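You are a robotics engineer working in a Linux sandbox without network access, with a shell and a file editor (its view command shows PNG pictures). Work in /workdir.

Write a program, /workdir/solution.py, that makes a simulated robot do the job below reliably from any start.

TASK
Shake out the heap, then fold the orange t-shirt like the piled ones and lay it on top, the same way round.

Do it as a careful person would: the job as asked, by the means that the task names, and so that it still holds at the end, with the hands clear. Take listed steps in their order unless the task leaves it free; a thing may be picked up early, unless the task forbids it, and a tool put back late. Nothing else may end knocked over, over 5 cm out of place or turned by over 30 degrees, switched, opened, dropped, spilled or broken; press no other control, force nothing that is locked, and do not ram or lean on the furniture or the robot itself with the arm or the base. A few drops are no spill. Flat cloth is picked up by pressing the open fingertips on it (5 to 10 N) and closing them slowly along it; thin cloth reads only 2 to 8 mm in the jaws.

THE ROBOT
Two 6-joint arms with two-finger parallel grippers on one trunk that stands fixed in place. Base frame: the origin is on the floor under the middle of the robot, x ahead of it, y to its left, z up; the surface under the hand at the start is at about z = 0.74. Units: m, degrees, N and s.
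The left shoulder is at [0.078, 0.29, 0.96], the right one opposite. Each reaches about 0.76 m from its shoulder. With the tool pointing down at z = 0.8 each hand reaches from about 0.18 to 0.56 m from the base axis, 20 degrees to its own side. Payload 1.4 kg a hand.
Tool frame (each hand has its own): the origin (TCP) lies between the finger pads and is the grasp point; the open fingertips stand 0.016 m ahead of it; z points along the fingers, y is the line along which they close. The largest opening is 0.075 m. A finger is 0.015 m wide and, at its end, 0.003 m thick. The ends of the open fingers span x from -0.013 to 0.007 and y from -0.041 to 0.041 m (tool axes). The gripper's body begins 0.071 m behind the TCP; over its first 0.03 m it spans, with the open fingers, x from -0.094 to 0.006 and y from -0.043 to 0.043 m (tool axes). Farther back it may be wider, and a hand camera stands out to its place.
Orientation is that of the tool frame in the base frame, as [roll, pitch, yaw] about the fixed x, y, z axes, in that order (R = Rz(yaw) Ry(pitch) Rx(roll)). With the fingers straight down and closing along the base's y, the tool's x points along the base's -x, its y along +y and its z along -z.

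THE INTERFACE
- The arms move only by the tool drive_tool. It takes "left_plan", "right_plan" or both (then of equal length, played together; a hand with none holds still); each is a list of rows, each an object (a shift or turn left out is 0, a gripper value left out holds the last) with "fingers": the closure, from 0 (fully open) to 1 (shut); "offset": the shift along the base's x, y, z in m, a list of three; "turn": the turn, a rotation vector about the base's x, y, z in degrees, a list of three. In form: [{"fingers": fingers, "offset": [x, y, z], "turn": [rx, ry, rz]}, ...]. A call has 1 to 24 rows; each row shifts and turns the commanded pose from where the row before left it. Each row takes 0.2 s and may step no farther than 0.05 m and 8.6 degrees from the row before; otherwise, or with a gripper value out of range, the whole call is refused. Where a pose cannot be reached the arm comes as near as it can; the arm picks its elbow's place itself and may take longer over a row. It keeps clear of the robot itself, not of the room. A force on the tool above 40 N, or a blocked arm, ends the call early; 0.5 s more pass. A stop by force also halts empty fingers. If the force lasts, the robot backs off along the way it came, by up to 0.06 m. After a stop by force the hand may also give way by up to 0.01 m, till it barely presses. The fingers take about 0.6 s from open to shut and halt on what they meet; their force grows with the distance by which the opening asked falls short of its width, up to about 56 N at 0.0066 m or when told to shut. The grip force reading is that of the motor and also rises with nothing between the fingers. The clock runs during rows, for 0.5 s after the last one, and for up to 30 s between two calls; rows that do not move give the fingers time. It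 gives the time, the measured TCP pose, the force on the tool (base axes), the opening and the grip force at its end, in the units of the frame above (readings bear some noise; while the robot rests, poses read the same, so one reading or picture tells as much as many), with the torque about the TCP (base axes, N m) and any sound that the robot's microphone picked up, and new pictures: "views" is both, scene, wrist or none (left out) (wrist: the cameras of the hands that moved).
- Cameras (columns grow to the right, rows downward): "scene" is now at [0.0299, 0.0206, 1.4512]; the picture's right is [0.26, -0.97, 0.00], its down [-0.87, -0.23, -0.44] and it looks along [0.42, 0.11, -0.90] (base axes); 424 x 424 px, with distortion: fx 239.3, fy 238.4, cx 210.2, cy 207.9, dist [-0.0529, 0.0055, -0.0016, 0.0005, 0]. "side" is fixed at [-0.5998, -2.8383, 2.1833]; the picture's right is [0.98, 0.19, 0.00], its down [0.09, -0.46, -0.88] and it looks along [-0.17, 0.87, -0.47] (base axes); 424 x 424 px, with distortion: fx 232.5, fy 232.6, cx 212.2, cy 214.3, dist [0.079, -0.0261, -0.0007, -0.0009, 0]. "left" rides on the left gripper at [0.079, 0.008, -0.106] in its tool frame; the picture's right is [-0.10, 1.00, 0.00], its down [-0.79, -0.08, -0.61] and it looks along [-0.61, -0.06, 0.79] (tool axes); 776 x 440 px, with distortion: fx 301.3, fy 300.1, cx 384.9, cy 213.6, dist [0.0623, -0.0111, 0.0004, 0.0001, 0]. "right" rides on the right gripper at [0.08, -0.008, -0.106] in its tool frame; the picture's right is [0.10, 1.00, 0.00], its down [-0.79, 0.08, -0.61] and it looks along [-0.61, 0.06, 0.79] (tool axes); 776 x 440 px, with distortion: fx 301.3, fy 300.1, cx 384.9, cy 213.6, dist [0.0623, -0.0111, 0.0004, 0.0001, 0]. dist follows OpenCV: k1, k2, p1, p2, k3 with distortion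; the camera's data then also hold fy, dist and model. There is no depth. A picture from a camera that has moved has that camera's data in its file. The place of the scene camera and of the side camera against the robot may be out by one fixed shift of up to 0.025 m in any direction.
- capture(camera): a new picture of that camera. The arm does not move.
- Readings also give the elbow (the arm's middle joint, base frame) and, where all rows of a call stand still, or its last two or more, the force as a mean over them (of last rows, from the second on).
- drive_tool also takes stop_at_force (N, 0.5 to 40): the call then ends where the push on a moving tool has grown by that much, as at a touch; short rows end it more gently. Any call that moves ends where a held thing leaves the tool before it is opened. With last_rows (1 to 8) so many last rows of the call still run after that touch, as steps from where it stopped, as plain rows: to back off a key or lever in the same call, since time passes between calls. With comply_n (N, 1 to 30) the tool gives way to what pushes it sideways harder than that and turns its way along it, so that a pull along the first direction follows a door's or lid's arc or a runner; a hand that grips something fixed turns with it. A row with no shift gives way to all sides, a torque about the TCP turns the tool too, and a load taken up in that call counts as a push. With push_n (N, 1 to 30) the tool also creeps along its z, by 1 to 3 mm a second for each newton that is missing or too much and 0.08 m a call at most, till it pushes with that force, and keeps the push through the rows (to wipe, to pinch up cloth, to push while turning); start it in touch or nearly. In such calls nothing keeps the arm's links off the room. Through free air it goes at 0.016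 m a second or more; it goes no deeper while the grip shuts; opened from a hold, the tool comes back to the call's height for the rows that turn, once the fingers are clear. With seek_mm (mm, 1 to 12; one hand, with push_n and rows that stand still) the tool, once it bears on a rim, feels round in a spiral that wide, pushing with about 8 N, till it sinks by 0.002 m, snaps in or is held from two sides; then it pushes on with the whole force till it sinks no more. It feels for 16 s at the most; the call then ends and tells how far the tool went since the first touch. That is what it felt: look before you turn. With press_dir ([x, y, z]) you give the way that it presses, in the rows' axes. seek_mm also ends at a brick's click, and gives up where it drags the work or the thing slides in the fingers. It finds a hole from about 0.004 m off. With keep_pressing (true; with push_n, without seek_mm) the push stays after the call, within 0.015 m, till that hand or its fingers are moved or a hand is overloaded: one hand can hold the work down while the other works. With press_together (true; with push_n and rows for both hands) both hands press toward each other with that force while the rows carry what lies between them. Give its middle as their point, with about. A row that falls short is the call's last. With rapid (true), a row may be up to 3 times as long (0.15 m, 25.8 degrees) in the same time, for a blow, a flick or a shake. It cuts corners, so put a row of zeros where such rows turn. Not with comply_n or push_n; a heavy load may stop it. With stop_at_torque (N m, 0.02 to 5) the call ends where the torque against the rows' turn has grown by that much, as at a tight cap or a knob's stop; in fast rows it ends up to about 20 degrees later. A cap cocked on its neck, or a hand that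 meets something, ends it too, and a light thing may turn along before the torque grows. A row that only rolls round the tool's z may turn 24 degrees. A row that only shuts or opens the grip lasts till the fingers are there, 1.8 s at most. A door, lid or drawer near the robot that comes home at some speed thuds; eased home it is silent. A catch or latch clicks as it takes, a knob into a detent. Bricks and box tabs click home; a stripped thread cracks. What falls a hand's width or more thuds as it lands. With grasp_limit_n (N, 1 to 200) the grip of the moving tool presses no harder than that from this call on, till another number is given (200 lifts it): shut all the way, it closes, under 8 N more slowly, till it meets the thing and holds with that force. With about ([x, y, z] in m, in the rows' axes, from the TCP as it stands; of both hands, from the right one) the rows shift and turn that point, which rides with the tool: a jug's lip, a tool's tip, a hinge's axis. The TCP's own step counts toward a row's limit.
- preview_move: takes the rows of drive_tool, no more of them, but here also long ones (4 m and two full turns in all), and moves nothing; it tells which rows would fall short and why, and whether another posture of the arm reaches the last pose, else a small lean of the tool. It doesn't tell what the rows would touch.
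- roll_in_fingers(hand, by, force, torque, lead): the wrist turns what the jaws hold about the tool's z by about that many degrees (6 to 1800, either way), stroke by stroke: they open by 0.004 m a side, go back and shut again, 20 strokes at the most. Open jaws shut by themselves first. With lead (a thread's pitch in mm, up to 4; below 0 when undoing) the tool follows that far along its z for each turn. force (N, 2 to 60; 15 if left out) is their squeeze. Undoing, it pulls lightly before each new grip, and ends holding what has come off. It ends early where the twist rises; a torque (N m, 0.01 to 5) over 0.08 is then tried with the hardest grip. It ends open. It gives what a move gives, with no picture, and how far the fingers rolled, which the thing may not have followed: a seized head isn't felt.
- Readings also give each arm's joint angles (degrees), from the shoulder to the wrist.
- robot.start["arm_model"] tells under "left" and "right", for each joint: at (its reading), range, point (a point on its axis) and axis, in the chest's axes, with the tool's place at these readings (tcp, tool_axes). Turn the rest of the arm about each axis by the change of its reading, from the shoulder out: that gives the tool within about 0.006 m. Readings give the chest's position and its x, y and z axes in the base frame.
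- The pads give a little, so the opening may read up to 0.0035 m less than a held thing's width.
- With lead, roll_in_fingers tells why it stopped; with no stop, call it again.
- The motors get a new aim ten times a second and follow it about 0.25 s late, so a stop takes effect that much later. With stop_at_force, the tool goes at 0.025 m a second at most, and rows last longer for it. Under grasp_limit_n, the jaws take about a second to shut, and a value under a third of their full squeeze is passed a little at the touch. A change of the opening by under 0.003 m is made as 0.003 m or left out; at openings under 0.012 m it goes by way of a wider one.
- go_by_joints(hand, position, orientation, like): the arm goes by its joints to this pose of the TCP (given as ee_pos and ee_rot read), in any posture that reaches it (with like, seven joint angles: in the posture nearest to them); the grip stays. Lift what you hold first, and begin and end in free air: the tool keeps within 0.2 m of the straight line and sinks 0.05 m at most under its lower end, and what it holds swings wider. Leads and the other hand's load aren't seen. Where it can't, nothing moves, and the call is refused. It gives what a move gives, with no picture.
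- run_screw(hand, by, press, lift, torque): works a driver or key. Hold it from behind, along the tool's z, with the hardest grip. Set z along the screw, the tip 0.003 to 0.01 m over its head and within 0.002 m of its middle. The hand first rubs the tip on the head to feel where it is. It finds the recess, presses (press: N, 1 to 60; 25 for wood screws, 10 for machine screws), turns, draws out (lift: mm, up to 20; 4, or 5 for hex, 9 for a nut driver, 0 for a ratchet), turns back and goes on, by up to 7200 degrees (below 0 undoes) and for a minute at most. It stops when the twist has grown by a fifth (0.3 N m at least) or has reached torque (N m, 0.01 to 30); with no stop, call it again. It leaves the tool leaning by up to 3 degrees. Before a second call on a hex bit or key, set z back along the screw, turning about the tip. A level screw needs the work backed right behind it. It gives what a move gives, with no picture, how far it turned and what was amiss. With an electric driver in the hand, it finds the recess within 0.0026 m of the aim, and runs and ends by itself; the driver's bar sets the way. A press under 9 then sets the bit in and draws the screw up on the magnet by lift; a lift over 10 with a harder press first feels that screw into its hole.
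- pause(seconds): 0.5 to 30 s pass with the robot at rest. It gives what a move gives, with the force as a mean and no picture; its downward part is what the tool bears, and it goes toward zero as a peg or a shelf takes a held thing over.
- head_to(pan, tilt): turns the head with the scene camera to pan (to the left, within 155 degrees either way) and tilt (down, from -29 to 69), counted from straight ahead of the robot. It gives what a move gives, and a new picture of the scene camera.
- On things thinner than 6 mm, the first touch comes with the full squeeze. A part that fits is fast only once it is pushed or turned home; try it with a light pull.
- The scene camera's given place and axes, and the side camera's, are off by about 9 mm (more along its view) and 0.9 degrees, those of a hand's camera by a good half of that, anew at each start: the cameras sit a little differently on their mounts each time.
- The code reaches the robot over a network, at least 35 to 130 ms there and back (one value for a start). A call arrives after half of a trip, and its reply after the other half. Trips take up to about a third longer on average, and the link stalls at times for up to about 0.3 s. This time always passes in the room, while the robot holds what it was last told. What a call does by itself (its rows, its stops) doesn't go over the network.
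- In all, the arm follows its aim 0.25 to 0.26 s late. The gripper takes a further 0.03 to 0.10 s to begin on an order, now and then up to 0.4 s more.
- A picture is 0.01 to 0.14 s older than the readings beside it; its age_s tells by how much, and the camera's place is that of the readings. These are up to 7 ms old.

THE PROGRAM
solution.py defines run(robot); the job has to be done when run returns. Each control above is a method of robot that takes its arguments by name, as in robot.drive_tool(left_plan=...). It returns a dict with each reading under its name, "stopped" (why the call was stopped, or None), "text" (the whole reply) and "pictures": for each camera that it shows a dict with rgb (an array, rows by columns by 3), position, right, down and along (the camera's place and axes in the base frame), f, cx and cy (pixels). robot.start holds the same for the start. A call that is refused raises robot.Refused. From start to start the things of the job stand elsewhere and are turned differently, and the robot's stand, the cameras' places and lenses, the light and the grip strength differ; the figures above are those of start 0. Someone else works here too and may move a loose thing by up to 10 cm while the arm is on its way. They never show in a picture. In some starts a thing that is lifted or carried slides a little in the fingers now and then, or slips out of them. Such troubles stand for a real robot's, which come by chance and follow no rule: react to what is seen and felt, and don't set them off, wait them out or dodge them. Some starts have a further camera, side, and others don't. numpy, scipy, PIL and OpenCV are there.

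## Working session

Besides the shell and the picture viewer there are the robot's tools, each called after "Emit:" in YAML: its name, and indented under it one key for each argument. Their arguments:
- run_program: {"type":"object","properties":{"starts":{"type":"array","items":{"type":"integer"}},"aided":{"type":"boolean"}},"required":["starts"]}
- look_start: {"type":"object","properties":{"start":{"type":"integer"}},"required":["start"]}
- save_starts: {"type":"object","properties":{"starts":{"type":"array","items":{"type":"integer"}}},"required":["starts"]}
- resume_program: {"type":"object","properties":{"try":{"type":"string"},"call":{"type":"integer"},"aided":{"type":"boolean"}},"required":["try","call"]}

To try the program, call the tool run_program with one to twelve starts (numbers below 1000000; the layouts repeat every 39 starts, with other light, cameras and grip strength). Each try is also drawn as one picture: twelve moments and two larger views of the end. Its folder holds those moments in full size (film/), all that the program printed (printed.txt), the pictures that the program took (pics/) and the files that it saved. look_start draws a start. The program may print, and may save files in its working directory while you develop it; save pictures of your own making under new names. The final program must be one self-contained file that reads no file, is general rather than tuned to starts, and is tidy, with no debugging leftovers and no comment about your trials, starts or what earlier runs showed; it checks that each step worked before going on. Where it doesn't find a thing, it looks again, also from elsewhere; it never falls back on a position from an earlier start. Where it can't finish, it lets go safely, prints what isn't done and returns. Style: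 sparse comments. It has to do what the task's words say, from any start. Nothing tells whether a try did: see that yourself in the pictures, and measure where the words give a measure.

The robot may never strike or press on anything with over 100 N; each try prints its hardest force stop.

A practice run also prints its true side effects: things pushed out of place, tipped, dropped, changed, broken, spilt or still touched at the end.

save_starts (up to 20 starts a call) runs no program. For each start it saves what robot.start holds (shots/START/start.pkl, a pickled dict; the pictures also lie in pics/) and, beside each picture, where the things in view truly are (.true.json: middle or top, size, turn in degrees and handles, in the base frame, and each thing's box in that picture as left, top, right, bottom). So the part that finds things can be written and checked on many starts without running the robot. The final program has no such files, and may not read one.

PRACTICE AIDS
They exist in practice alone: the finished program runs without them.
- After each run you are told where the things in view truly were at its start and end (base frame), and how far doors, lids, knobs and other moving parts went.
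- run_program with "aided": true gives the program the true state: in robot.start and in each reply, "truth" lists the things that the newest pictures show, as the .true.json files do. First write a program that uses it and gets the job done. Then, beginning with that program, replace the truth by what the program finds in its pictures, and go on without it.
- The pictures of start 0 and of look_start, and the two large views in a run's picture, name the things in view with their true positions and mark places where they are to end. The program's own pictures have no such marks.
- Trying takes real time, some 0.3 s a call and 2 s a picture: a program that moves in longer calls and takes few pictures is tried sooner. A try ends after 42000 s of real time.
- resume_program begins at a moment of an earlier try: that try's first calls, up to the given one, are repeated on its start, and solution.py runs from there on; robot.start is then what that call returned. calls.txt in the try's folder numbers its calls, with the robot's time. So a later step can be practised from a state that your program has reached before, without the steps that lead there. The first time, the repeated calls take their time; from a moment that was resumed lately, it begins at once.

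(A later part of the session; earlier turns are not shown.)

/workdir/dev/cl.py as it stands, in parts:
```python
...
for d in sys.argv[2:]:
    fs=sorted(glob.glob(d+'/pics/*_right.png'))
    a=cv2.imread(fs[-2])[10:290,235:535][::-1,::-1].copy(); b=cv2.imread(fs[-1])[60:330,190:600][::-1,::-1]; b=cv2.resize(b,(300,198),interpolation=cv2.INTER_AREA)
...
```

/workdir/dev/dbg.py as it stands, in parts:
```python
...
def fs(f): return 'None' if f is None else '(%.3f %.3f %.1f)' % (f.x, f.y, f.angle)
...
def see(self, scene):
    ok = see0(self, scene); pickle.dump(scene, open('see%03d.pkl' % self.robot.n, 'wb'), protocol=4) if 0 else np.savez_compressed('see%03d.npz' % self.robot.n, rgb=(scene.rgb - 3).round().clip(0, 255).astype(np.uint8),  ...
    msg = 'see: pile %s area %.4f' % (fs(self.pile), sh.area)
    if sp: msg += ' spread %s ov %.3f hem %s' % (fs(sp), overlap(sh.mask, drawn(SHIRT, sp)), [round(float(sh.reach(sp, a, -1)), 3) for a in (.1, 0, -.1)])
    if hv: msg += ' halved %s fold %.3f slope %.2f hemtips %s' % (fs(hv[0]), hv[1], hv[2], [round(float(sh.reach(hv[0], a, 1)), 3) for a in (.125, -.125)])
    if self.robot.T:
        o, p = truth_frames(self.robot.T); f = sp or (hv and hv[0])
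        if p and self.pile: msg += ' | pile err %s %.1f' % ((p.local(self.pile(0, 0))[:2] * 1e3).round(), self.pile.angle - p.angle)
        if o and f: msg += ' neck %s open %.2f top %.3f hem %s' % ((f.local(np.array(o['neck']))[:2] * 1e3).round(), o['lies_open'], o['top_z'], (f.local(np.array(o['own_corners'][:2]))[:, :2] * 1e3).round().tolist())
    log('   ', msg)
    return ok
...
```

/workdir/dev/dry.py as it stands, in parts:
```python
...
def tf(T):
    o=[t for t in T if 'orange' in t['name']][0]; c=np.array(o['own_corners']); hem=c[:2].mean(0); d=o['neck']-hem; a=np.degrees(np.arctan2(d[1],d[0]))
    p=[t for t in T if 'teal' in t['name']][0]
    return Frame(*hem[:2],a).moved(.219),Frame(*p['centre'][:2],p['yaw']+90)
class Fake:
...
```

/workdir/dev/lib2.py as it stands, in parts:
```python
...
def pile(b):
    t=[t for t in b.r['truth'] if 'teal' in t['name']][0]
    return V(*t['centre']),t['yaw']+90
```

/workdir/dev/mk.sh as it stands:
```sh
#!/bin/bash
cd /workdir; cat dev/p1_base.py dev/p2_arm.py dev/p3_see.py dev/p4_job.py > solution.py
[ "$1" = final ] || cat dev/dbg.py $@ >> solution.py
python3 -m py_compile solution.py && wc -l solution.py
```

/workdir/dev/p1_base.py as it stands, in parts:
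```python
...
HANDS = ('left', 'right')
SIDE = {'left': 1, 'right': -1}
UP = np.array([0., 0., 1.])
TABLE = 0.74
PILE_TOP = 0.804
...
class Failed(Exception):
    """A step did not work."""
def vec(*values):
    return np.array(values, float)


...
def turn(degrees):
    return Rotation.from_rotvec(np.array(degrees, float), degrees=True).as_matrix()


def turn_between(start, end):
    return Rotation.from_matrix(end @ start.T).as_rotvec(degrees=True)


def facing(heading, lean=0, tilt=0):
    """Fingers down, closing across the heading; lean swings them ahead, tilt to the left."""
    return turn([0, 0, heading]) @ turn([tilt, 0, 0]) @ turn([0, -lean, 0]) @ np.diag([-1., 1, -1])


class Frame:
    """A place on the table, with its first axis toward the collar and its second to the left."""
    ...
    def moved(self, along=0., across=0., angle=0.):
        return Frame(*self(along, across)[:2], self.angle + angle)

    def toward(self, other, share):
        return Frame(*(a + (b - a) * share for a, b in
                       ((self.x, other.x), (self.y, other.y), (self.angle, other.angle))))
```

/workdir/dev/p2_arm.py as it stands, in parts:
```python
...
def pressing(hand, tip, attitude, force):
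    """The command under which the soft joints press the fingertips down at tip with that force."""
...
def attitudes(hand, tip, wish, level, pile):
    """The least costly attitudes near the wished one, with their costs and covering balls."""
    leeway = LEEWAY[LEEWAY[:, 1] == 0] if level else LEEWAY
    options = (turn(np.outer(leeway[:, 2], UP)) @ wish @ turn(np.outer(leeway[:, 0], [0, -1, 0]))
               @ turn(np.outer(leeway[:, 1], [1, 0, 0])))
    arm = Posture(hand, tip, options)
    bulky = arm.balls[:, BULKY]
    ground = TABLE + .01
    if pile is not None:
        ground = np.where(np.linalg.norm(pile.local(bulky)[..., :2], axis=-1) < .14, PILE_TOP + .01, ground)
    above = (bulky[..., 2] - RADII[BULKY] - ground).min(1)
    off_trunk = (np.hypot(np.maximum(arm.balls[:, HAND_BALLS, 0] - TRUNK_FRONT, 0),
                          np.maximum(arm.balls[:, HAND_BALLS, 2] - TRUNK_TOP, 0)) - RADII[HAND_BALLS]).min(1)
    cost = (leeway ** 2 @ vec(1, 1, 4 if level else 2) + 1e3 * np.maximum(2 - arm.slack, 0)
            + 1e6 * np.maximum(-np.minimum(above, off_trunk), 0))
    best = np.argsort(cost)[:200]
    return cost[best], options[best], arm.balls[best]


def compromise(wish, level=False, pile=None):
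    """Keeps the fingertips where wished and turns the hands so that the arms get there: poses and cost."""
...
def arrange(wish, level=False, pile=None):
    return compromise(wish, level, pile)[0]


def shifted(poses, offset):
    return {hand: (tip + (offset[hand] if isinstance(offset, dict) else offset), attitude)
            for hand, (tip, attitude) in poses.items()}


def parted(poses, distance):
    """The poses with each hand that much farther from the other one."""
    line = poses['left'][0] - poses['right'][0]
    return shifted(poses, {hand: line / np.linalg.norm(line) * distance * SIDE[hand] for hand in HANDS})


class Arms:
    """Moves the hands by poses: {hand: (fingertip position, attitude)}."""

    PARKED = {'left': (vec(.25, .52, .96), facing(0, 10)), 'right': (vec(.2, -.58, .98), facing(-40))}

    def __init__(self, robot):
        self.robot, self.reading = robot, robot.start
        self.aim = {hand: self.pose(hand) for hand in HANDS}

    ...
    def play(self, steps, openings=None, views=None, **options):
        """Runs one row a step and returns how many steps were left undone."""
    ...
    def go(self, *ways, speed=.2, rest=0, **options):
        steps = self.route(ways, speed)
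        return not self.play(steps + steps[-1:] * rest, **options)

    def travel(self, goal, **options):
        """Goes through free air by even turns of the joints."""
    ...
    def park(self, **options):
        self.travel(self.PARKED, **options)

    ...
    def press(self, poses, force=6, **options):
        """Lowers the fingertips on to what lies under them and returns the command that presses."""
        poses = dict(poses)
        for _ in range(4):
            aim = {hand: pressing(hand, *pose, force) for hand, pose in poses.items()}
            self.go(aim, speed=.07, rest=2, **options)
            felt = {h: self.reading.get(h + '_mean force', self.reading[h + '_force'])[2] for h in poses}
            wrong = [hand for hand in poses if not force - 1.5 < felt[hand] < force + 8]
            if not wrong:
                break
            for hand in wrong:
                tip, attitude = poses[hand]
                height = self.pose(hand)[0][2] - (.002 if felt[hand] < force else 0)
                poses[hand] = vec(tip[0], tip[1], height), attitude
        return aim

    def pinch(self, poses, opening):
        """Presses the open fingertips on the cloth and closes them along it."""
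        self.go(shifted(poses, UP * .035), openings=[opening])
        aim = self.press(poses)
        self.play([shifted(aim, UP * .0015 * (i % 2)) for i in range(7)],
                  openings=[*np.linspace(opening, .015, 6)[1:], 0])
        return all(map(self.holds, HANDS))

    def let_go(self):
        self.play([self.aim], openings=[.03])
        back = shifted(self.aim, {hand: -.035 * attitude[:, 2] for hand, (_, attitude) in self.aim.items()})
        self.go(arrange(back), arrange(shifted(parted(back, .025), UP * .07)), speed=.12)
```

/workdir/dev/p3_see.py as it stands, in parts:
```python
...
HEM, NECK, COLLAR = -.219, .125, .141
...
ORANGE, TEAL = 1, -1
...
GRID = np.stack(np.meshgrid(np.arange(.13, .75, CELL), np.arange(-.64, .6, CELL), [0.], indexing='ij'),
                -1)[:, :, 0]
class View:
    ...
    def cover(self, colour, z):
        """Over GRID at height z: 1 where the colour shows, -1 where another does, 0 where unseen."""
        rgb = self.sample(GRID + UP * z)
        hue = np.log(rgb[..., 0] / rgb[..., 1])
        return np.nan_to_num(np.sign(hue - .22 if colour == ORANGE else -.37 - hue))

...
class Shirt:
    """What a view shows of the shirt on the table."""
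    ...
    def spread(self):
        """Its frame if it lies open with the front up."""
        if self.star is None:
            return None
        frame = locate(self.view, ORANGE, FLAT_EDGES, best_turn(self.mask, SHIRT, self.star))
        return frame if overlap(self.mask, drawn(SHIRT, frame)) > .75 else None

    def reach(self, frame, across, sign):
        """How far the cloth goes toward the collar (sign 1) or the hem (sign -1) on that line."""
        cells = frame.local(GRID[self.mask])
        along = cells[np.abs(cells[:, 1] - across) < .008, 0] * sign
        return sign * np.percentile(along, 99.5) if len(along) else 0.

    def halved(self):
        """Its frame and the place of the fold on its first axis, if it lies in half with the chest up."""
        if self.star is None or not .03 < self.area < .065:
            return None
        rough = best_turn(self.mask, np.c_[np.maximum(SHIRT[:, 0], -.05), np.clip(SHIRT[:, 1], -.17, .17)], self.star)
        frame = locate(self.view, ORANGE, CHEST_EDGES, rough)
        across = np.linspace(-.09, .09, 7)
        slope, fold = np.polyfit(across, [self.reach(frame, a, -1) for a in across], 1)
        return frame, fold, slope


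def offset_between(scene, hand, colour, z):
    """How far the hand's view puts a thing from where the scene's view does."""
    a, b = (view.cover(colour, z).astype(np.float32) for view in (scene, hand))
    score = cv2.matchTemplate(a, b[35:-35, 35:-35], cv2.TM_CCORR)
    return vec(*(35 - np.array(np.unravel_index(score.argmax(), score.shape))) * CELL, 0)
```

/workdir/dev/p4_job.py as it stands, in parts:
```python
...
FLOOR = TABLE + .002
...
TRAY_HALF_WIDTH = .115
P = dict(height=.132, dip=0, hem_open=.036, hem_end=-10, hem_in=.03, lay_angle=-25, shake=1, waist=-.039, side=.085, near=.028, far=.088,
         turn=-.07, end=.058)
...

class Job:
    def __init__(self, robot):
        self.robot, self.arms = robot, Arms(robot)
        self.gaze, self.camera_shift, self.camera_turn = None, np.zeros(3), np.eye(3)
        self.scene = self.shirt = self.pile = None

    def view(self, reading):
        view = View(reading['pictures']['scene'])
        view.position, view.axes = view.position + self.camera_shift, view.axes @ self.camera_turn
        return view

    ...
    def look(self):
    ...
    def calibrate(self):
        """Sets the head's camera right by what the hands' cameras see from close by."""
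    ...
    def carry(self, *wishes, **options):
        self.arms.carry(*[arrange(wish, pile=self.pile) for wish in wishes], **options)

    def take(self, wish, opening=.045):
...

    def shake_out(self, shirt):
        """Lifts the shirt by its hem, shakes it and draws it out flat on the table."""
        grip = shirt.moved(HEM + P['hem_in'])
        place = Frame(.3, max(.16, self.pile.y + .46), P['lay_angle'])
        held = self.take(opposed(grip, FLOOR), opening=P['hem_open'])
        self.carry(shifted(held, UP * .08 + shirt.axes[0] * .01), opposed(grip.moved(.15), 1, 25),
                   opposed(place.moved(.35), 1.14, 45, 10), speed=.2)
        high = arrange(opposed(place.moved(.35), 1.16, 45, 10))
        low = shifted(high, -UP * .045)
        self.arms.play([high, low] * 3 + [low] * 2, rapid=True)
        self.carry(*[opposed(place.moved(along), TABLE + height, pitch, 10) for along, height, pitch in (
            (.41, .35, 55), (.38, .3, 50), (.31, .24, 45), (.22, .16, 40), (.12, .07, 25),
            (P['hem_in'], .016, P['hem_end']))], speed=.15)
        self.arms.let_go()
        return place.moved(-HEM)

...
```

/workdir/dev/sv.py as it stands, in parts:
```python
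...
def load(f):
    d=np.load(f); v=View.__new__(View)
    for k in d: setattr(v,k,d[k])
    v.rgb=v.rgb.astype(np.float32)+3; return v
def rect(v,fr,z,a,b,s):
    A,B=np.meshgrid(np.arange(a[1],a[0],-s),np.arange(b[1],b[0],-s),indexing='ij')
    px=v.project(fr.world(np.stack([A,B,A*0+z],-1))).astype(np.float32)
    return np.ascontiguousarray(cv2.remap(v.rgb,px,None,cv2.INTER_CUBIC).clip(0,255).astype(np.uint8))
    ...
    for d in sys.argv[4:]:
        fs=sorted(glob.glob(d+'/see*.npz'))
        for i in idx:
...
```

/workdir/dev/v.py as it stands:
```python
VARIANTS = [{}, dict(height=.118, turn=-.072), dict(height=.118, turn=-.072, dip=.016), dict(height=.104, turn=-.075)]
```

View /workdir/m.png

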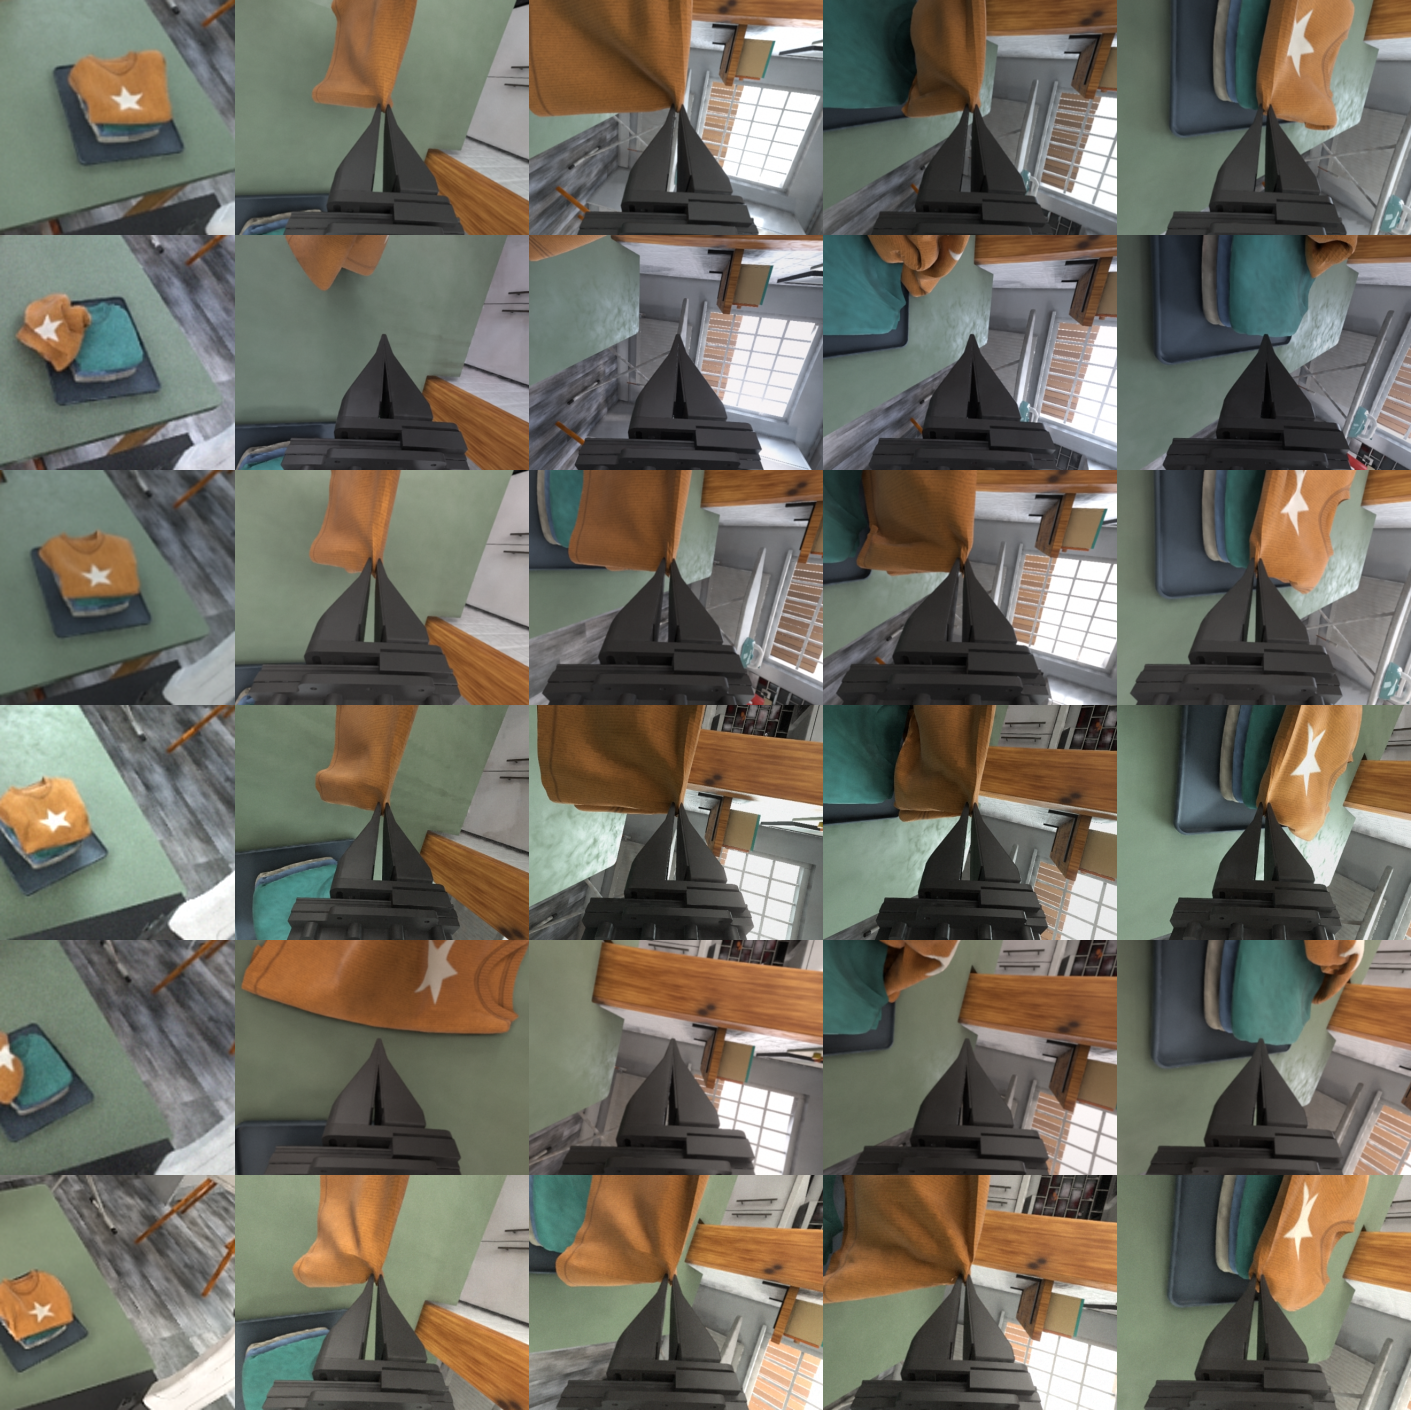

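```bash
cd /workdir; cp dev/p4_job.py dev/p4_old.py; cp dev/p2_arm.py dev/p2_old.py; cp dev/p3_see.py dev/p3_old.py; cat dev/dry.py; python3 - <<'E'
import json,glob,numpy as np
for n in range(20):
    f=glob.glob(f'shots/{n}/pics/*scene*.true.json')+glob.glob(f'shots/{n}/*scene*.true.json')
    T=[]
    for g in glob.glob(f'shots/{n}/**/*.true.json',recursive=True):
        j=json.load(open(g)); T+= j if isinstance(j,list) else j.get('things',[])
    o=[t for t in T if 'orange' in t['name']]; p=[t for t in T if 'teal' in t['name']]
    if not o: print(n,'-'); continue
    o=o[0]; c=np.array(o['own_corners']); hem=c[:2].mean(0); d=np.array(o['neck'])-hem; a=np.degrees(np.arctan2(d[1],d[0])); st=np.array(o['neck'])-d/np.linalg.norm(d)*.125
    print(n,'star',st[:2].round(3),round(a),'pile',(p[0]['centre'][:2],round(p[0]['yaw']+90)) if p else None, sorted({t['name'] for t in T}) if n<2 else '')
E
```

```text
import sys,os,pickle,json,numpy as np,traceback
from scipy.spatial.transform import Rotation as Rot
exec(''.join(open(f'/workdir/dev/{n}.py').read() for n in('p1_base','p2_arm','p3_see','p4_job')))
def tf(T):
    o=[t for t in T if 'orange' in t['name']][0]; c=np.array(o['own_corners']); hem=c[:2].mean(0); d=o['neck']-hem; a=np.degrees(np.arctan2(d[1],d[0]))
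    p=[t for t in T if 'teal' in t['name']][0]
    return Frame(*hem[:2],a).moved(.219),Frame(*p['centre'][:2],p['yaw']+90)
class Fake:
    class Refused(Exception): pass
    def __init__(s,n):
        s.start=pickle.load(open(f'/workdir/shots/{n%39}/start.pkl','rb'))
        s.truth=json.load(open(f'/workdir/shots/{n%39}/pics/000_scene.true.json'))['things']
        s.r=dict(s.start,stopped=None,text=''); s.stats={}; s.pile=None
        s.p={h:np.array(s.r[h+'_ee_pos']) for h in HANDS}
        s.R={h:Rot.from_euler('xyz',s.r[h+'_ee_rot'],degrees=True) for h in s.p}
    def drive_tool(s,left_plan=None,right_plan=None,rapid=False,**k):
        s.r=dict(s.r); st=traceback.extract_stack(); fr=[f for f in st if f.filename=='<string>']
        tag='%s:%d>%s'%(fr[0].name,fr[0].lineno,fr[1].name if len(fr)>2 else '')
        for i in range(len(left_plan or right_plan)):
            A={}
            for h,pl in(('left',left_plan),('right',right_plan)):
                if pl:
                    row=pl[i]; m=3 if rapid else 1
                    if np.linalg.norm(row['offset'])>.05*m or np.linalg.norm(row['turn'])>8.6*m: print('REFUSED',tag,row)
                    s.p[h]=s.p[h]+row['offset']; s.R[h]=Rot.from_rotvec(row['turn'],degrees=True)*s.R[h]
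                    if 'fingers' in row: s.r[h+'_finger_gap']=round(max(.004,.075*(1-row['fingers'])),4)
                R=s.R[h].as_matrix(); tip=s.p[h]+TIP*R[:,2]; A[h]=a=Posture(h,tip,R)
                tr=(np.hypot(np.maximum(a.balls[-7:,0]-.162,0),np.maximum(a.balls[-7:,2]-.855,0))-RADII[-7:]).min()
                s.note(tag,'slack'+h[0],a.slack,-2); s.note(tag,'trunk'+h[0],tr*1e3,0)
                if 'travel' in [f.name for f in fr]: s.note(tag,'z'+h[0],(tip[2]-(.82 if np.linalg.norm(s.pile.local(tip)[:2])<.16 else .75))*1e3,8)
                p=s.p[h].copy(); p[2]=max(p[2],.743-.016*R[2,2])
                s.r[h+'_ee_pos']=p.tolist(); s.r[h+'_ee_rot']=s.R[h].as_euler('xyz',degrees=True).tolist(); s.r[h+'_force']=[0,0,7]
            s.note(tag,'gap',gaps(A['left'].balls[None],A['right'].balls[None])[0,0]*1e3,25)
        s.r['time']+=.5+.2*len(left_plan or right_plan)
        return s.r
    def note(s,tag,k,v,lim):
        if v<lim: d=s.stats.setdefault(tag,{}); d[k]=min(d.get(k,1e9),round(float(v)))
if __name__=='__main__':
  for n in (map(int,sys.argv[1:]) if sys.argv[1:] else range(20)):
    r=Fake(n); j=Job(r); S,j.pile=tf(r.truth); r.pile=j.pile; a=j.arms
    a.park()
    a.travel(arrange({'left': (S(-.02, 0, .79), facing(S.angle, -10)),'right': (j.pile(0, 0, .83), facing(j.pile.angle, -10))})); a.go(arrange(shifted(a.aim,UP*.07)))
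    S=j.shake_out(S); a.park(); home=j.pile; B=berth(home); S=j.halve(S,B); a.park(); sh=np.linalg.norm(B(0,0)-home(0,0))
    if sh: j.push_tray(B); j.pile=r.pile=B; a.park()
    j.stack(S,-.04); a.park()
    if sh: j.push_tray(home); a.park()
    print(n,'shift %.2f t %.0f'%(sh,r.r['time']),r.stats)
0 star [0.519 0.081] 9 pile ([0.426, -0.403], -6) ['clothes tray', 'folded blue t-shirt', 'folded cream t-shirt', 'folded teal t-shirt', 'orange baby t-shirt']
1 star [0.533 0.04 ] 2 pile ([0.431, -0.394], 27) ['clothes tray', 'folded blue t-shirt', 'folded cream t-shirt', 'folded teal t-shirt', 'orange baby t-shirt']
2 star [0.54  0.203] 7 pile ([0.42, -0.262], 20) 
3 star [0.447 0.13 ] -8 pile ([0.327, -0.293], -3) 
4 star [0.476 0.158] 22 pile ([0.42, -0.256], 13) 
5 star [0.456 0.041] 1 pile ([0.394, -0.364], -22) 
6 star [0.475 0.153] -10 pile ([0.344, -0.264], 0) 
7 star [0.479 0.101] 22 pile ([0.385, -0.342], 16) 
8 star [0.515 0.208] 7 pile ([0.404, -0.201], -6) 
9 star [0.447 0.101] 23 pile ([0.389, -0.307], -14) 
10 star [0.438 0.202] 10 pile ([0.368, -0.249], 1) 
11 star [0.512 0.026] -17 pile ([0.493, -0.383], 9) 
12 star [0.461 0.239] -21 pile ([0.368, -0.177], -10) 
13 star [0.409 0.135] -9 pile ([0.324, -0.296], 27) 
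14 star [0.502 0.065] 2 pile ([0.372, -0.405], 26) 
15 star [0.425 0.09 ] -2 pile ([0.382, -0.28], -21) 
16 star [0.454 0.194] -4 pile ([0.361, -0.213], -15) 
17 star [0.461 0.03 ] 3 pile ([0.324, -0.377], 18) 
18 star [0.435 0.166] 3 pile ([0.401, -0.278], 9) 
19 star [0.456 0.128] 8 pile ([0.409, -0.33], -12) 
```

```bash
cd /workdir; cat > dev/reach.py <<'E'
import sys; sys.argv=sys.argv[:1]
exec(open('/workdir/dev/dry.py').read().split("if __name__")[0])
L=[tf(Fake(n).truth) for n in range(20)]
def line(fr,z,far,leans=(15,10)):
    near='right' if far=='left' else 'left'
    return {far:(fr(.103,0,z),facing(fr.angle,leans[0])),near:(fr(-.205,0,z),facing(fr.angle,leans[1]))}
def sides(fr,z,half,tilt):
    return {h:(fr(0,SIDE[h]*half,z),facing(fr.angle,0,-SIDE[h]*tilt)) for h in HANDS}
if __name__=='__main__':
  for n,(S,Pl) in enumerate(L):
    a=[int(compromise(line(S.moved(0,s*.077),.742,far),True,Pl)[1]**.5) for far in HANDS for s in(1,-1)]
    out=[]
    for z in (.82,.88):
      w=sides(Pl.moved(.01),z,.06,45); po,c=compromise(w,pile=Pl)
      out.append((int(c**.5),[turn_between(w[h][1],po[h][1]).round().astype(int).tolist() for h in HANDS]))
    print(n,a,out)
E
python3 dev/reach.py; python3 -c "
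exec(open('/workdir/dev/p1_base.py').read()); print(facing(0,0,45).round(2))"
```

```text
0 [10, 35, 250, 78] [(32, [[-18, -16, 22], [-1, -7, -7]]), (37, [[-18, -20, 25], [-10, -6, -8]])]
1 [29, 78, 184, 50] [(28, [[-8, -4, 0], [-11, -19, -16]]), (31, [[-8, -4, 0], [-12, -18, -26]])]
2 [49, 35, 398, 265] [(10, [[0, 0, 0], [-7, -6, -4]]), (17, [[0, 0, 0], [2, -7, -17]])]
3 [172, 59, 204, 72] [(0, [[0, 0, 0], [0, 0, 0]]), (0, [[0, 0, 0], [0, 0, 0]])]
4 [60, 10, 293, 160] [(5, [[0, 0, 0], [1, -3, -4]]), (13, [[0, 0, 0], [-7, -8, -8]])]
5 [48, 50, 85, 45] [(30, [[-14, -16, 26], [0, 0, 0]]), (30, [[-14, -16, 26], [0, 0, 0]])]
6 [177, 68, 291, 52] [(0, [[0, 0, 0], [0, 0, 0]]), (0, [[0, 0, 0], [0, 0, 0]])]
7 [20, 15, 204, 96] [(13, [[0, 0, 0], [-7, -9, -8]]), (17, [[0, 0, 0], [-6, -12, -11]])]
8 [95, 22, 383, 233] [(0, [[0, 0, 0], [0, 0, 0]]), (0, [[0, 0, 0], [0, 0, 0]])]
9 [55, 11, 155, 87] [(13, [[-11, -5, 7], [0, 0, 0]]), (13, [[-11, -5, 7], [0, 0, 0]])]
10 [165, 38, 311, 117] [(0, [[0, 0, 0], [0, 0, 0]]), (0, [[0, 0, 0], [0, 0, 0]])]
11 [66, 93, 143, 11] [(37, [[-13, -20, 22], [-8, -10, -21]]), (40, [[-13, -20, 22], [-8, -14, -25]])]
12 [372, 72, 385, 77] [(0, [[0, 0, 0], [0, 0, 0]]), (0, [[0, 0, 0], [0, 0, 0]])]
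13 [67, 68, 159, 88] [(9, [[0, 0, 0], [-8, -4, 0]]), (13, [[0, 0, 0], [-5, -10, -8]])]
14 [55, 69, 195, 73] [(21, [[2, -3, 4], [-14, -13, -8]]), (28, [[-8, -4, 0], [-14, -15, -22]])]
15 [54, 75, 109, 79] [(13, [[-11, -4, 7], [0, 0, 0]]), (17, [[-2, -7, 17], [0, 0, 0]])]
16 [182, 56, 322, 79] [(0, [[0, 0, 0], [0, 0, 0]]), (0, [[0, 0, 0], [0, 0, 0]])]
17 [44, 53, 85, 50] [(10, [[0, 0, 0], [-8, -6, -4]]), (18, [[0, 0, 0], [-16, -8, -4]])]
18 [168, 60, 262, 69] [(5, [[0, 0, 0], [1, -3, -4]]), (10, [[0, 0, 0], [1, -7, -7]])]
19 [65, 28, 202, 76] [(17, [[-11, -9, 10], [0, 0, 0]]), (19, [[-10, -6, 16], [0, 0, 0]])]
[[-1.    0.    0.  ]
 [ 0.    0.71  0.71]
 [ 0.    0.71 -0.71]]
```

```bash
cd /workdir; cat > dev/reach2.py <<'E'
__name__='x'
exec(open('/workdir/dev/reach.py').read())
path=[(.092,1.06),(.032,1.0),(-.028,.93),(-.068,.87),(.032,.815),(.065,.755)]
res=[]
for far in HANDS:
 for s in (1,-1):
  for A in (-40,-25,-10,5,20):
   for x in (.44,.48):
    for y in (.08,.16):
     fr=Frame(x,y,A)
     c=[int(compromise(line(fr.moved(0,s*d),z,far,(30,10)))[1]**.5) for d,z in path[::2]+path[-1:]]
     res.append((max(c),far,s,A,x,y,c))
for r in sorted(res)[:28]: print(r)
E
python3 dev/reach2.py
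```

```text
(20, 'left', 1, 20, 0.48, 0.08, [20, 9, 0, 15])
(20, 'right', -1, -40, 0.44, 0.08, [20, 18, 0, 17])
(22, 'left', -1, 20, 0.44, 0.16, [22, 12, 0, 13])
(24, 'right', -1, -40, 0.48, 0.08, [20, 24, 9, 0])
(25, 'left', -1, 5, 0.44, 0.08, [25, 18, 0, 21])
(25, 'left', -1, 20, 0.44, 0.08, [25, 5, 0, 13])
(25, 'left', -1, 20, 0.48, 0.16, [25, 13, 0, 0])
(26, 'right', -1, -25, 0.44, 0.08, [16, 18, 0, 26])
(26, 'right', -1, -25, 0.48, 0.08, [22, 26, 9, 13])
(26, 'right', -1, -10, 0.48, 0.08, [25, 26, 9, 17])
(26, 'right', -1, 5, 0.44, 0.08, [24, 20, 12, 26])
(27, 'left', -1, 5, 0.44, 0.16, [22, 27, 0, 22])
(27, 'left', 1, 20, 0.48, 0.16, [27, 10, 0, 17])
(28, 'left', -1, 5, 0.48, 0.16, [28, 28, 10, 13])
(28, 'left', 1, 5, 0.44, 0.08, [25, 13, 0, 28])
(28, 'left', 1, 20, 0.44, 0.08, [17, 5, 0, 28])
(29, 'left', -1, 5, 0.48, 0.08, [29, 20, 10, 13])
(29, 'left', 1, 5, 0.48, 0.08, [29, 16, 10, 17])
(30, 'left', 1, 20, 0.44, 0.16, [23, 9, 0, 30])
(30, 'right', -1, -40, 0.44, 0.16, [27, 30, 13, 19])
(30, 'right', -1, -25, 0.44, 0.16, [27, 30, 13, 26])
(31, 'left', -1, 20, 0.48, 0.08, [31, 9, 0, 5])
(31, 'right', -1, -10, 0.44, 0.08, [20, 20, 0, 31])
(32, 'left', -1, -10, 0.44, 0.08, [25, 32, 10, 28])
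(32, 'right', -1, 5, 0.44, 0.16, [32, 32, 18, 30])
(32, 'right', -1, 5, 0.48, 0.08, [32, 28, 16, 22])
(33, 'right', -1, -10, 0.44, 0.16, [29, 33, 13, 29])
(35, 'left', -1, -10, 0.48, 0.08, [32, 35, 20, 25])
```

```bash
cd /workdir; python3 - <<'E'
import re
s=open('dev/p2_arm.py').read()
s=s.replace("np.maximum(2 - arm.slack, 0)","np.maximum((7 if level else 2) - arm.slack, 0)")
s=s.replace('''        """Lowers the fingertips on to what lies under them and returns the command that presses."""''','''        """Lowers the fingertips on to what lies under them."""''')
s=s.replace('''            aim = {hand: pressing(hand, *pose, force) for hand, pose in poses.items()}
            self.go(aim, speed=.07, rest=2, **options)
''','''            if not self.go({hand: pressing(hand, *pose, force) for hand, pose in poses.items()},
                           speed=.07, rest=2, **options):
                return False
''')
s=s.replace('''                poses[hand] = vec(tip[0], tip[1], height), attitude
        return aim
''','''                poses[hand] = vec(tip[0], tip[1], height), attitude
        return True
''')
s=s.replace('''        aim = self.press(poses)
        self.play([shifted(aim, UP * .0015 * (i % 2)) for i in range(7)],''','''        if not self.press(poses):
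            return False
        self.play([shifted(self.aim, UP * .0015 * (i % 2)) for i in range(7)],''')
s+='''    def clasp(self, poses, opening, depth):
        """Slides the lower fingertips, which start at poses, under two opposite edges and shuts the jaws there."""
        inward = parted(poses, -depth)
        self.go(jaws(shifted(poses, UP * .03), opening), openings=[opening])
        if not self.press(jaws(poses, opening), force=4):
            return False
        start = jaws(self.aim, -opening)
        end = shifted(start, {hand: inward[hand][0] - poses[hand][0] for hand in HANDS})
        self.go(jaws(end, opening), speed=.035)
        openings = [*np.linspace(opening, .015, 6)[1:], 0, 0]
        self.play([jaws(end, max(width, .01)) for width in openings], openings=openings)
        return all(map(self.holds, HANDS))

    def unclasp(self):
        lower = jaws(self.aim, -.01)
        self.play([jaws(lower, width) for width in (.02, .03, .03)], openings=[.02, .03])
        out = parted(self.aim, .045)
        self.go(out, speed=.06)
        self.go(arrange(shifted(parted(out, .01), UP * .1)), speed=.15)

'''
s=s.replace('''class Arms:''','''def jaws(poses, opening):
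    """The poses at which the lower fingertips of tilted jaws, that far open, lie at the given ones."""
    return shifted(poses, {hand: attitude[:, 1] * np.sign(attitude[2, 1]) * opening / 2
                           for hand, (_, attitude) in poses.items()})


class Arms:''')
open('dev/p2_arm.py','w').write(s)

s=open('dev/p3_see.py').read()
s=s.replace('''def offset_between''','''    def box(self, angle, top):
        """The middle of the folded shirt, turned nearly by angle, with its half length and half width."""
        cells = GRID[binary_fill_holes(self.view.cover(ORANGE, top) > 0) & self.mask]
        frame = Frame(*cells.mean(0)[:2], angle)
        for _ in range(3):
            local = frame.local(cells)
            stations = np.linspace(*np.percentile(local[:, 0], [12, 85]), 9)
            sides = np.array([np.percentile(local[np.abs(local[:, 0] - a) < .006, 1], [0, 100]) for a in stations])
            slope, across = np.polyfit(stations, sides.mean(1), 1)
            ends = np.percentile(local[np.abs(local[:, 1]) < .06, 0], [.3, 99.7])
            frame = frame.moved(ends.mean(), across, np.degrees(slope))
        return frame, np.ptp(ends) / 2, np.diff(sides).mean() / 2


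def offset_between''').replace('''        return frame, fold, slope


    def box''','''        return frame, fold, slope

    def box''')
open('dev/p3_see.py','w').write(s)

s=open('dev/p4_job.py').read()
head=s[:s.index('P = dict')]
mid=s[s.index('class Job:'):s.index('    def shake_out')]
head+='''P = dict(u=.077, waist=-.039, hang=.2, tilt=60, depth=.032, clasp=.012, turn=-.068, height=.13, end=.065)


def opposed(frame, z, half=.11, pitch=0, twist=0):
    """Hands at the shirt's two sides, closing along it."""
    both = turn([0, 0, frame.angle]) @ turn([0, -pitch, 0])
    return {'left': (frame(0, half, z), both @ facing(twist - 90, 15 if half > .1 else 35)),
            'right': (frame(0, -half, z), both @ facing(90, 20 if half > .1 else 30))}


def in_line(frame, z, leans, stretch=0.):
    """The left hand at the shoulder and the right one at the hem, closing across the shirt."""
    return {'left': (frame(.103 + stretch, 0, z), facing(frame.angle, leans[0])),
            'right': (frame(HEM + .014 - stretch, 0, z), facing(frame.angle, leans[1]))}


def flanking(frame, z, half, tilt):
    """Hands tilted in from the two sides, one finger over the other."""
    return {hand: (frame(0, SIDE[hand] * half, z), facing(frame.angle, 0, -SIDE[hand] * tilt)) for hand in HANDS}


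'''
tail='''    def narrow(self, shirt):
        """Lifts the shirt along one side, shakes it and lays it down so that both sides go under."""
        side = min((1, -1), key=lambda s: compromise(in_line(shirt.moved(0, s * P['u']), FLOOR, (15, 10)), True)[1])
        grip, place = shirt.moved(0, side * P['u']), Frame(.46, .14, 20)
        held = self.take(in_line(grip, FLOOR, (15, 10)))

        def over(across, height):
            return in_line(place.moved(0, side * across), TABLE + height, (25, 15), .005)

        self.carry(shifted(held, UP * .06 - side * shirt.axes[1] * .01),
                   in_line(grip.toward(place.moved(0, side * .092), .5), .92, (25, 15), .005), over(.092, .32))
        high = arrange(over(.092, .35))
        low = shifted(high, -UP * .045)
        self.arms.play([high, low] * 3 + [low] * 3, rapid=True)
        back, end, h = P['turn'], P['end'], P['height']
        self.carry(over(.032, .26), over(-.028, .19), over(back, h), speed=.15)
        self.carry(over(back + (end - back) * .4, h - .01), over(back + (end - back) * .75, h / 2 + .01),
                   over(end, .015), speed=.12)
        self.arms.let_go()
        return place

    def halve(self, strip, half):
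        """Lifts the strip at its waist and lays it down doubled, the chest on top."""
        grip, half = strip.moved(P['waist']), half - .022
        held = self.take(opposed(grip, FLOOR + .003, half))
        half += .004
        if P['hang'] > .18:
            place = Frame(.32, .18, 15)
            self.carry(shifted(held, UP * .08), opposed(grip, TABLE + P['hang'], half),
                       opposed(place.moved(.18), TABLE + P['hang'], half, 10))
        else:
            place = grip
            self.carry(shifted(held, UP * .05), opposed(grip.moved(.06), TABLE + .13, half, 5),
                       opposed(grip.moved(.17), TABLE + P['hang'], half, 10), speed=.12)
        self.carry(*[opposed(place.moved(along), TABLE + height, half, pitch) for along, height, pitch in (
            (.17, .155, 10), (.09, .125, 20), (.03, .07, 30), (0, .02, 40))], speed=.12)
        self.arms.let_go()
        return place.moved(.08)

    def stack(self, packet, half):
        """Takes the folded shirt by its two side edges and sets it on the pile."""
        arms, along = self.arms, P['clasp']
        grip, place = packet.moved(along), self.pile.moved(along)
        poses = arrange(flanking(grip, FLOOR, half + .012, P['tilt']), pile=self.pile)
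        arms.travel(arrange(shifted(parted(poses, .02), UP * .12), pile=self.pile))
        if not arms.clasp(poses, .05, P['depth']):
            raise Failed('the fingers got no hold of the folded shirt')
        half += .012 - P['depth']
        self.carry(flanking(grip, .8, half + .004, P['tilt']), flanking(grip, .9, half + .004, 50), speed=.1)
        self.carry(*[flanking(grip.toward(place, share), .9, half + .004, 50) for share in (.25, .5, .75, 1)], speed=.15)
        self.carry(flanking(place, .85, half + .004, 50), flanking(place, PILE_TOP + .008, half + .004, 50), speed=.06)
        arms.unclasp()

    def do(self):
        self.look()
        self.calibrate()
        place = self.narrow(self.shirt.spread())
        self.look()
        strip, length, half = self.shirt.box(place.angle, TABLE + .015)
        place = self.halve(strip.moved(length - COLLAR), half)
        self.look()
        packet, length, half = self.shirt.box(place.angle, TABLE + .025)
        self.stack(packet, half)
        self.arms.park()


def run(robot):
    Job(robot).do()
'''
open('dev/p4_job.py','w').write(head+mid+tail)

s=open('dev/dry.py').read()
i=s.index("    S=j.shake_out(S)")
s=s[:i]+'''    S=j.narrow(S); a.park(); S=j.halve(S,.08); a.park(); j.stack(S,.083); a.park()
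    print(n,'t %.0f'%(r.r['time']),r.stats)
'''
open('dev/dry.py','w').write(s)

s=open('dev/dbg.py').read()
s=re.sub(r"SPY_VIEWS = .*","SPY_VIEWS = {('halve', 'carry'): 'scene', ('stack', 'carry'): 'both', ('stack', 'clasp'): 'wrist'}",s)
s=s.replace("hv = sh.halved() if sp is None else None","hv = None")
s=s.replace("    if hv: msg +=","    if sh.area < .07: bx = sh.box(15, TABLE + .02); msg += ' box %s %.3f x %.3f' % (fs(bx[0]), 2 * bx[1], 2 * bx[2]); print(msg[msg.index(' box'):])\n    if hv: msg +=")
open('dev/dbg.py','w').write(s)
E
grep -n "facing(twist - 90" dev/p4_job.py; python3 dev/dry.py 0 4 7 8 9 19 1
```

```text
12:    return {'left': (frame(0, half, z), both @ facing(twist - 90, 15 if half > .1 else 35)),
0 t 80 {'narrow:646>take': {'gap': 22}, 'stack:693>unclasp': {'slackr': -5}}
4 t 76 {'park:261>travel': {'slackl': -2}, 'stack:693>unclasp': {'slackr': -8}}
7 t 79 {'stack:693>unclasp': {'slackr': -9}}
8 t 76 {}
9 t 77 {}
19 t 78 {}
1 t 80 {'narrow:646>take': {'gap': 24}, 'stack:693>unclasp': {'slackl': -8, 'slackr': -27}}
```

```bash
cd /workdir; sed -i 's/        out = parted(self.aim, .045)/        out = arrange(parted(self.aim, .04))/' dev/p2_arm.py; python3 dev/dry.py 0 4 1; echo "VARIANTS = [{}, dict(hang=.165, tilt=45), dict(hang=.165, depth=.042)]" > dev/v.py; dev/mk.sh dev/v.py
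```

```text
0 t 80 {'narrow:646>take': {'gap': 22}}
4 t 76 {'park:261>travel': {'slackl': -2}}
1 t 80 {'narrow:646>take': {'gap': 24}, 'stack:693>unclasp': {'slackl': -8}}
780 solution.py
```

Emit:
run_program:
  starts: [4,43,8,86,19,58]
  aided: true

```text
start 4: the program ran to its end; ended at 104 s after 41 calls; force stops 0; side effects: none; picture: runs/021_start4/film.png
truly, at the start (base frame, m): orange baby t-shirt middle [0.443, 0.145, 0.742], its own corners (two of the hem, then the upper outer ends) [[0.223, 0.199, 0.742], [0.327, -0.049, 0.744], [0.604, -0.015, 0.743], [0.444, 0.371, 0.743]], the middle of its top edge [0.592, 0.206, 0.742], 100% lying open; folded teal t-shirt middle [0.42, -0.256, 0.794], turned -77.0 degrees; folded blue t-shirt middle [0.424, -0.249, 0.774], turned -77.0 degrees; folded cream t-shirt middle [0.422, -0.252, 0.754], turned -78.0 degrees; clothes tray middle [0.421, -0.255, 0.746], turned -77.0 degrees
truly, at the end (base frame, m): orange baby t-shirt middle [0.411, -0.238, 0.82], its own corners (two of the hem, then the upper outer ends) [[0.45, -0.176, 0.816], [0.44, -0.305, 0.806], [0.439, -0.198, 0.823], [0.444, -0.178, 0.819]], the middle of its top edge [0.499, -0.228, 0.806], 29% lying open; folded teal t-shirt middle [0.42, -0.256, 0.794], turned -77.0 degrees
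 box (0.424 0.115 17.4) 0.336 x 0.135
 box (0.391 0.202 14.0) 0.174 x 0.155
END c [-5. 20.] top 0.845 neck [83. 10.]

start 43: the program ran to its end; ended at 102 s after 41 calls; force stops 0; side effects: none; picture: runs/021_start43/film.png
truly, at the start (base frame, m): orange baby t-shirt middle [0.443, 0.144, 0.742], its own corners (two of the hem, then the upper outer ends) [[0.224, 0.199, 0.742], [0.327, -0.049, 0.744], [0.604, -0.015, 0.743], [0.444, 0.371, 0.743]], the middle of its top edge [0.592, 0.206, 0.742], 100% lying open; folded teal t-shirt middle [0.42, -0.256, 0.794], turned -77.0 degrees; folded blue t-shirt middle [0.424, -0.249, 0.774], turned -77.0 degrees; folded cream t-shirt middle [0.422, -0.252, 0.754], turned -78.0 degrees; clothes tray middle [0.421, -0.255, 0.746], turned -77.0 degrees
truly, at the end (base frame, m): orange baby t-shirt middle [0.416, -0.254, 0.816], its own corners (two of the hem, then the upper outer ends) [[0.43, -0.173, 0.808], [0.46, -0.324, 0.806], [0.45, -0.24, 0.805], [0.45, -0.184, 0.805]], the middle of its top edge [0.521, -0.27, 0.802], 35% lying open; folded teal t-shirt middle [0.42, -0.256, 0.794], turned -77.0 degrees
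 box (0.420 0.107 21.0) 0.325 x 0.129
 box (0.487 0.133 18.5) 0.190 x 0.169
END c [-3.  3.] top 0.844 neck [ 95. -36.]

start 8: the program ran to its end; ended at 98 s after 41 calls; force stops 0; side effects: none; picture: runs/021_start8/film.png
truly, at the start (base frame, m): orange baby t-shirt middle [0.48, 0.203, 0.742], its own corners (two of the hem, then the upper outer ends) [[0.283, 0.315, 0.742], [0.315, 0.048, 0.744], [0.592, 0.006, 0.743], [0.541, 0.421, 0.743]], the middle of its top edge [0.639, 0.223, 0.742], 100% lying open; folded teal t-shirt middle [0.404, -0.201, 0.794], turned -96.0 degrees; folded blue t-shirt middle [0.407, -0.205, 0.774], turned -96.0 degrees; folded cream t-shirt middle [0.404, -0.209, 0.754], turned -97.0 degrees; clothes tray middle [0.405, -0.201, 0.746], turned -96.0 degrees
truly, at the end (base frame, m): orange baby t-shirt middle [0.407, -0.194, 0.819], its own corners (two of the hem, then the upper outer ends) [[0.459, -0.158, 0.815], [0.431, -0.265, 0.82], [0.459, -0.185, 0.812], [0.461, -0.177, 0.805]], the middle of its top edge [0.498, -0.195, 0.805], 31% lying open
 box (0.422 0.125 18.3) 0.327 x 0.144
 box (0.393 0.202 22.3) 0.180 x 0.166

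start 86: the program ran to its end; ended at 72 s after 31 calls; force stops 2, the hardest at 40 N; side effects: baby tee is still touched; picture: runs/021_start86/film.png
truly, at the start (base frame, m): orange baby t-shirt middle [0.479, 0.204, 0.742], its own corners (two of the hem, then the upper outer ends) [[0.283, 0.315, 0.742], [0.315, 0.048, 0.744], [0.592, 0.007, 0.743], [0.541, 0.422, 0.743]], the middle of its top edge [0.639, 0.223, 0.742], 100% lying open; folded teal t-shirt middle [0.404, -0.201, 0.794], turned -96.0 degrees; folded blue t-shirt middle [0.407, -0.205, 0.774], turned -96.0 degrees; folded cream t-shirt middle [0.404, -0.208, 0.754], turned -97.0 degrees; clothes tray middle [0.405, -0.201, 0.746], turned -96.0 degrees
truly, at the end (base frame, m): orange baby t-shirt middle [0.488, 0.134, 0.753], its own corners (two of the hem, then the upper outer ends) [[0.53, 0.194, 0.742], [0.552, 0.057, 0.756], [0.535, 0.174, 0.745], [0.528, 0.211, 0.746]], the middle of its top edge [0.588, 0.153, 0.742], 32% lying open; folded blue t-shirt middle [0.407, -0.205, 0.774], turned -96.0 degrees; clothes tray middle [0.405, -0.201, 0.746], turned -96.0 degrees; folded cream t-shirt middle [0.404, -0.208, 0.754], turned -97.0 degrees; folded teal t-shirt middle [0.404, -0.201, 0.794], turned -96.0 degrees; small cog tray middle [0.545, 0.42, 0.476], turned 90.0 degrees; birch play board middle [0.545, 0.12, 0.374], turned 90.0 degrees
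 box (0.429 0.120 16.6) 0.332 x 0.136
 box (0.501 0.133 18.2) 0.186 x 0.168
!! 30 stack>clasp ['stopped in row 7 (left hand): the force on the tool passed its limit at 40 N (the readings are from after the stop); the commanded pose is now the measured on
!! 31 stack>clasp ['stopped in row 2 (right hand): the force on the tool passed its limit at 40 N (the readings are from after the stop); the commanded pose is now the measured o
FAILED the fingers got no hold of the folded shirt

start 19: the program ran to its end; ended at 97 s after 41 calls; force stops 0; side effects: none; picture: runs/021_start19/film.png
truly, at the start (base frame, m): orange baby t-shirt middle [0.42, 0.123, 0.742], its own corners (two of the hem, then the upper outer ends) [[0.221, 0.229, 0.742], [0.26, -0.037, 0.744], [0.538, -0.071, 0.743], [0.477, 0.342, 0.743]], the middle of its top edge [0.58, 0.146, 0.742], 100% lying open; folded teal t-shirt middle [0.409, -0.33, 0.794], turned -102.0 degrees; folded blue t-shirt middle [0.412, -0.337, 0.774], turned -101.0 degrees; folded cream t-shirt middle [0.409, -0.34, 0.754], turned -102.0 degrees; clothes tray middle [0.41, -0.329, 0.746], turned -102.0 degrees
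truly, at the end (base frame, m): orange baby t-shirt middle [0.407, -0.327, 0.819], its own corners (two of the hem, then the upper outer ends) [[0.467, -0.267, 0.814], [0.427, -0.42, 0.815], [0.454, -0.345, 0.805], [0.465, -0.263, 0.818]], the middle of its top edge [0.498, -0.354, 0.807], 32% lying open; folded teal t-shirt middle [0.409, -0.33, 0.794], turned -102.0 degrees; folded blue t-shirt middle [0.412, -0.337, 0.774], turned -101.0 degrees; folded cream t-shirt middle [0.409, -0.34, 0.754], turned -102.0 degrees; clothes tray middle [0.41, -0.329, 0.746], turned -102.0 degrees
 box (0.425 0.106 21.8) 0.332 x 0.135
 box (0.399 0.200 15.7) 0.191 x 0.172
END c [-3.  3.] top 0.847 neck [92. -5.]

start 58: the program ran to its end; ended at 97 s after 41 calls; force stops 0; side effects: none; picture: runs/021_start58/film.png
truly, at the start (base frame, m): orange baby t-shirt middle [0.42, 0.123, 0.742], its own corners (two of the hem, then the upper outer ends) [[0.221, 0.229, 0.742], [0.26, -0.037, 0.744], [0.538, -0.071, 0.743], [0.477, 0.342, 0.743]], the middle of its top edge [0.58, 0.146, 0.742], 100% lying open; folded teal t-shirt middle [0.409, -0.33, 0.794], turned -102.0 degrees; folded blue t-shirt middle [0.412, -0.337, 0.774], turned -101.0 degrees; folded cream t-shirt middle [0.409, -0.34, 0.754], turned -102.0 degrees; clothes tray middle [0.41, -0.329, 0.746], turned -102.0 degrees
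truly, at the end (base frame, m): orange baby t-shirt middle [0.411, -0.332, 0.817], its own corners (two of the hem, then the upper outer ends) [[0.457, -0.255, 0.801], [0.436, -0.399, 0.817], [0.455, -0.347, 0.805], [0.483, -0.284, 0.806]], the middle of its top edge [0.505, -0.355, 0.801], 34% lying open; folded teal t-shirt middle [0.409, -0.33, 0.794], turned -102.0 degrees; folded blue t-shirt middle [0.412, -0.337, 0.774], turned -101.0 degrees; folded cream t-shirt middle [0.409, -0.34, 0.754], turned -102.0 degrees; clothes tray middle [0.41, -0.329, 0.746], turned -102.0 degrees
 box (0.415 0.117 21.3) 0.327 x 0.166
 box (0.480 0.139 20.5) 0.192 x 0.193
END c [ 2. -2.] top 0.847 neck [99. -4.]
```

```bash
cd /workdir; cat > dev/st.py <<'E'
# st.py dirs : strip, packet on the table (rectified), end close-ups
import sys,glob
sys.path.insert(0,'/workdir/dev'); from sv import *
rows=[]
for d in sys.argv[1:]:
    fs=sorted(glob.glob(d+'/see*.npz')); r=[]
    for f,z in zip(fs[-2:],(.75,.76)):
        v=load(f); sh=Shirt(v); b=sh.box(15,TABLE+.02)[0]
        r.append(rect(v,b,z,(-.19,.19),(-.13,.13),.38/230)[:230,:,::-1])
    rs=sorted(glob.glob(d+'/pics/*_right.png'))
    r.append(cv2.resize(cv2.imread(rs[-2])[10:290,235:535][::-1,::-1],(246,230),interpolation=cv2.INTER_AREA))
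    r=np.ascontiguousarray(np.hstack(r)); cv2.putText(r,d.split('start')[-1],(2,14),0,.5,(0,255,255),1); rows.append(r)
while len(rows)%2: rows.append(rows[0]*0)
cv2.imwrite('/workdir/m.png',np.vstack([np.hstack(rows[i:i+2]) for i in range(0,len(rows),2)]))
E
python3 dev/st.py runs/021_start{4,43,8,86,19,58}
```

```text
(no output)
```

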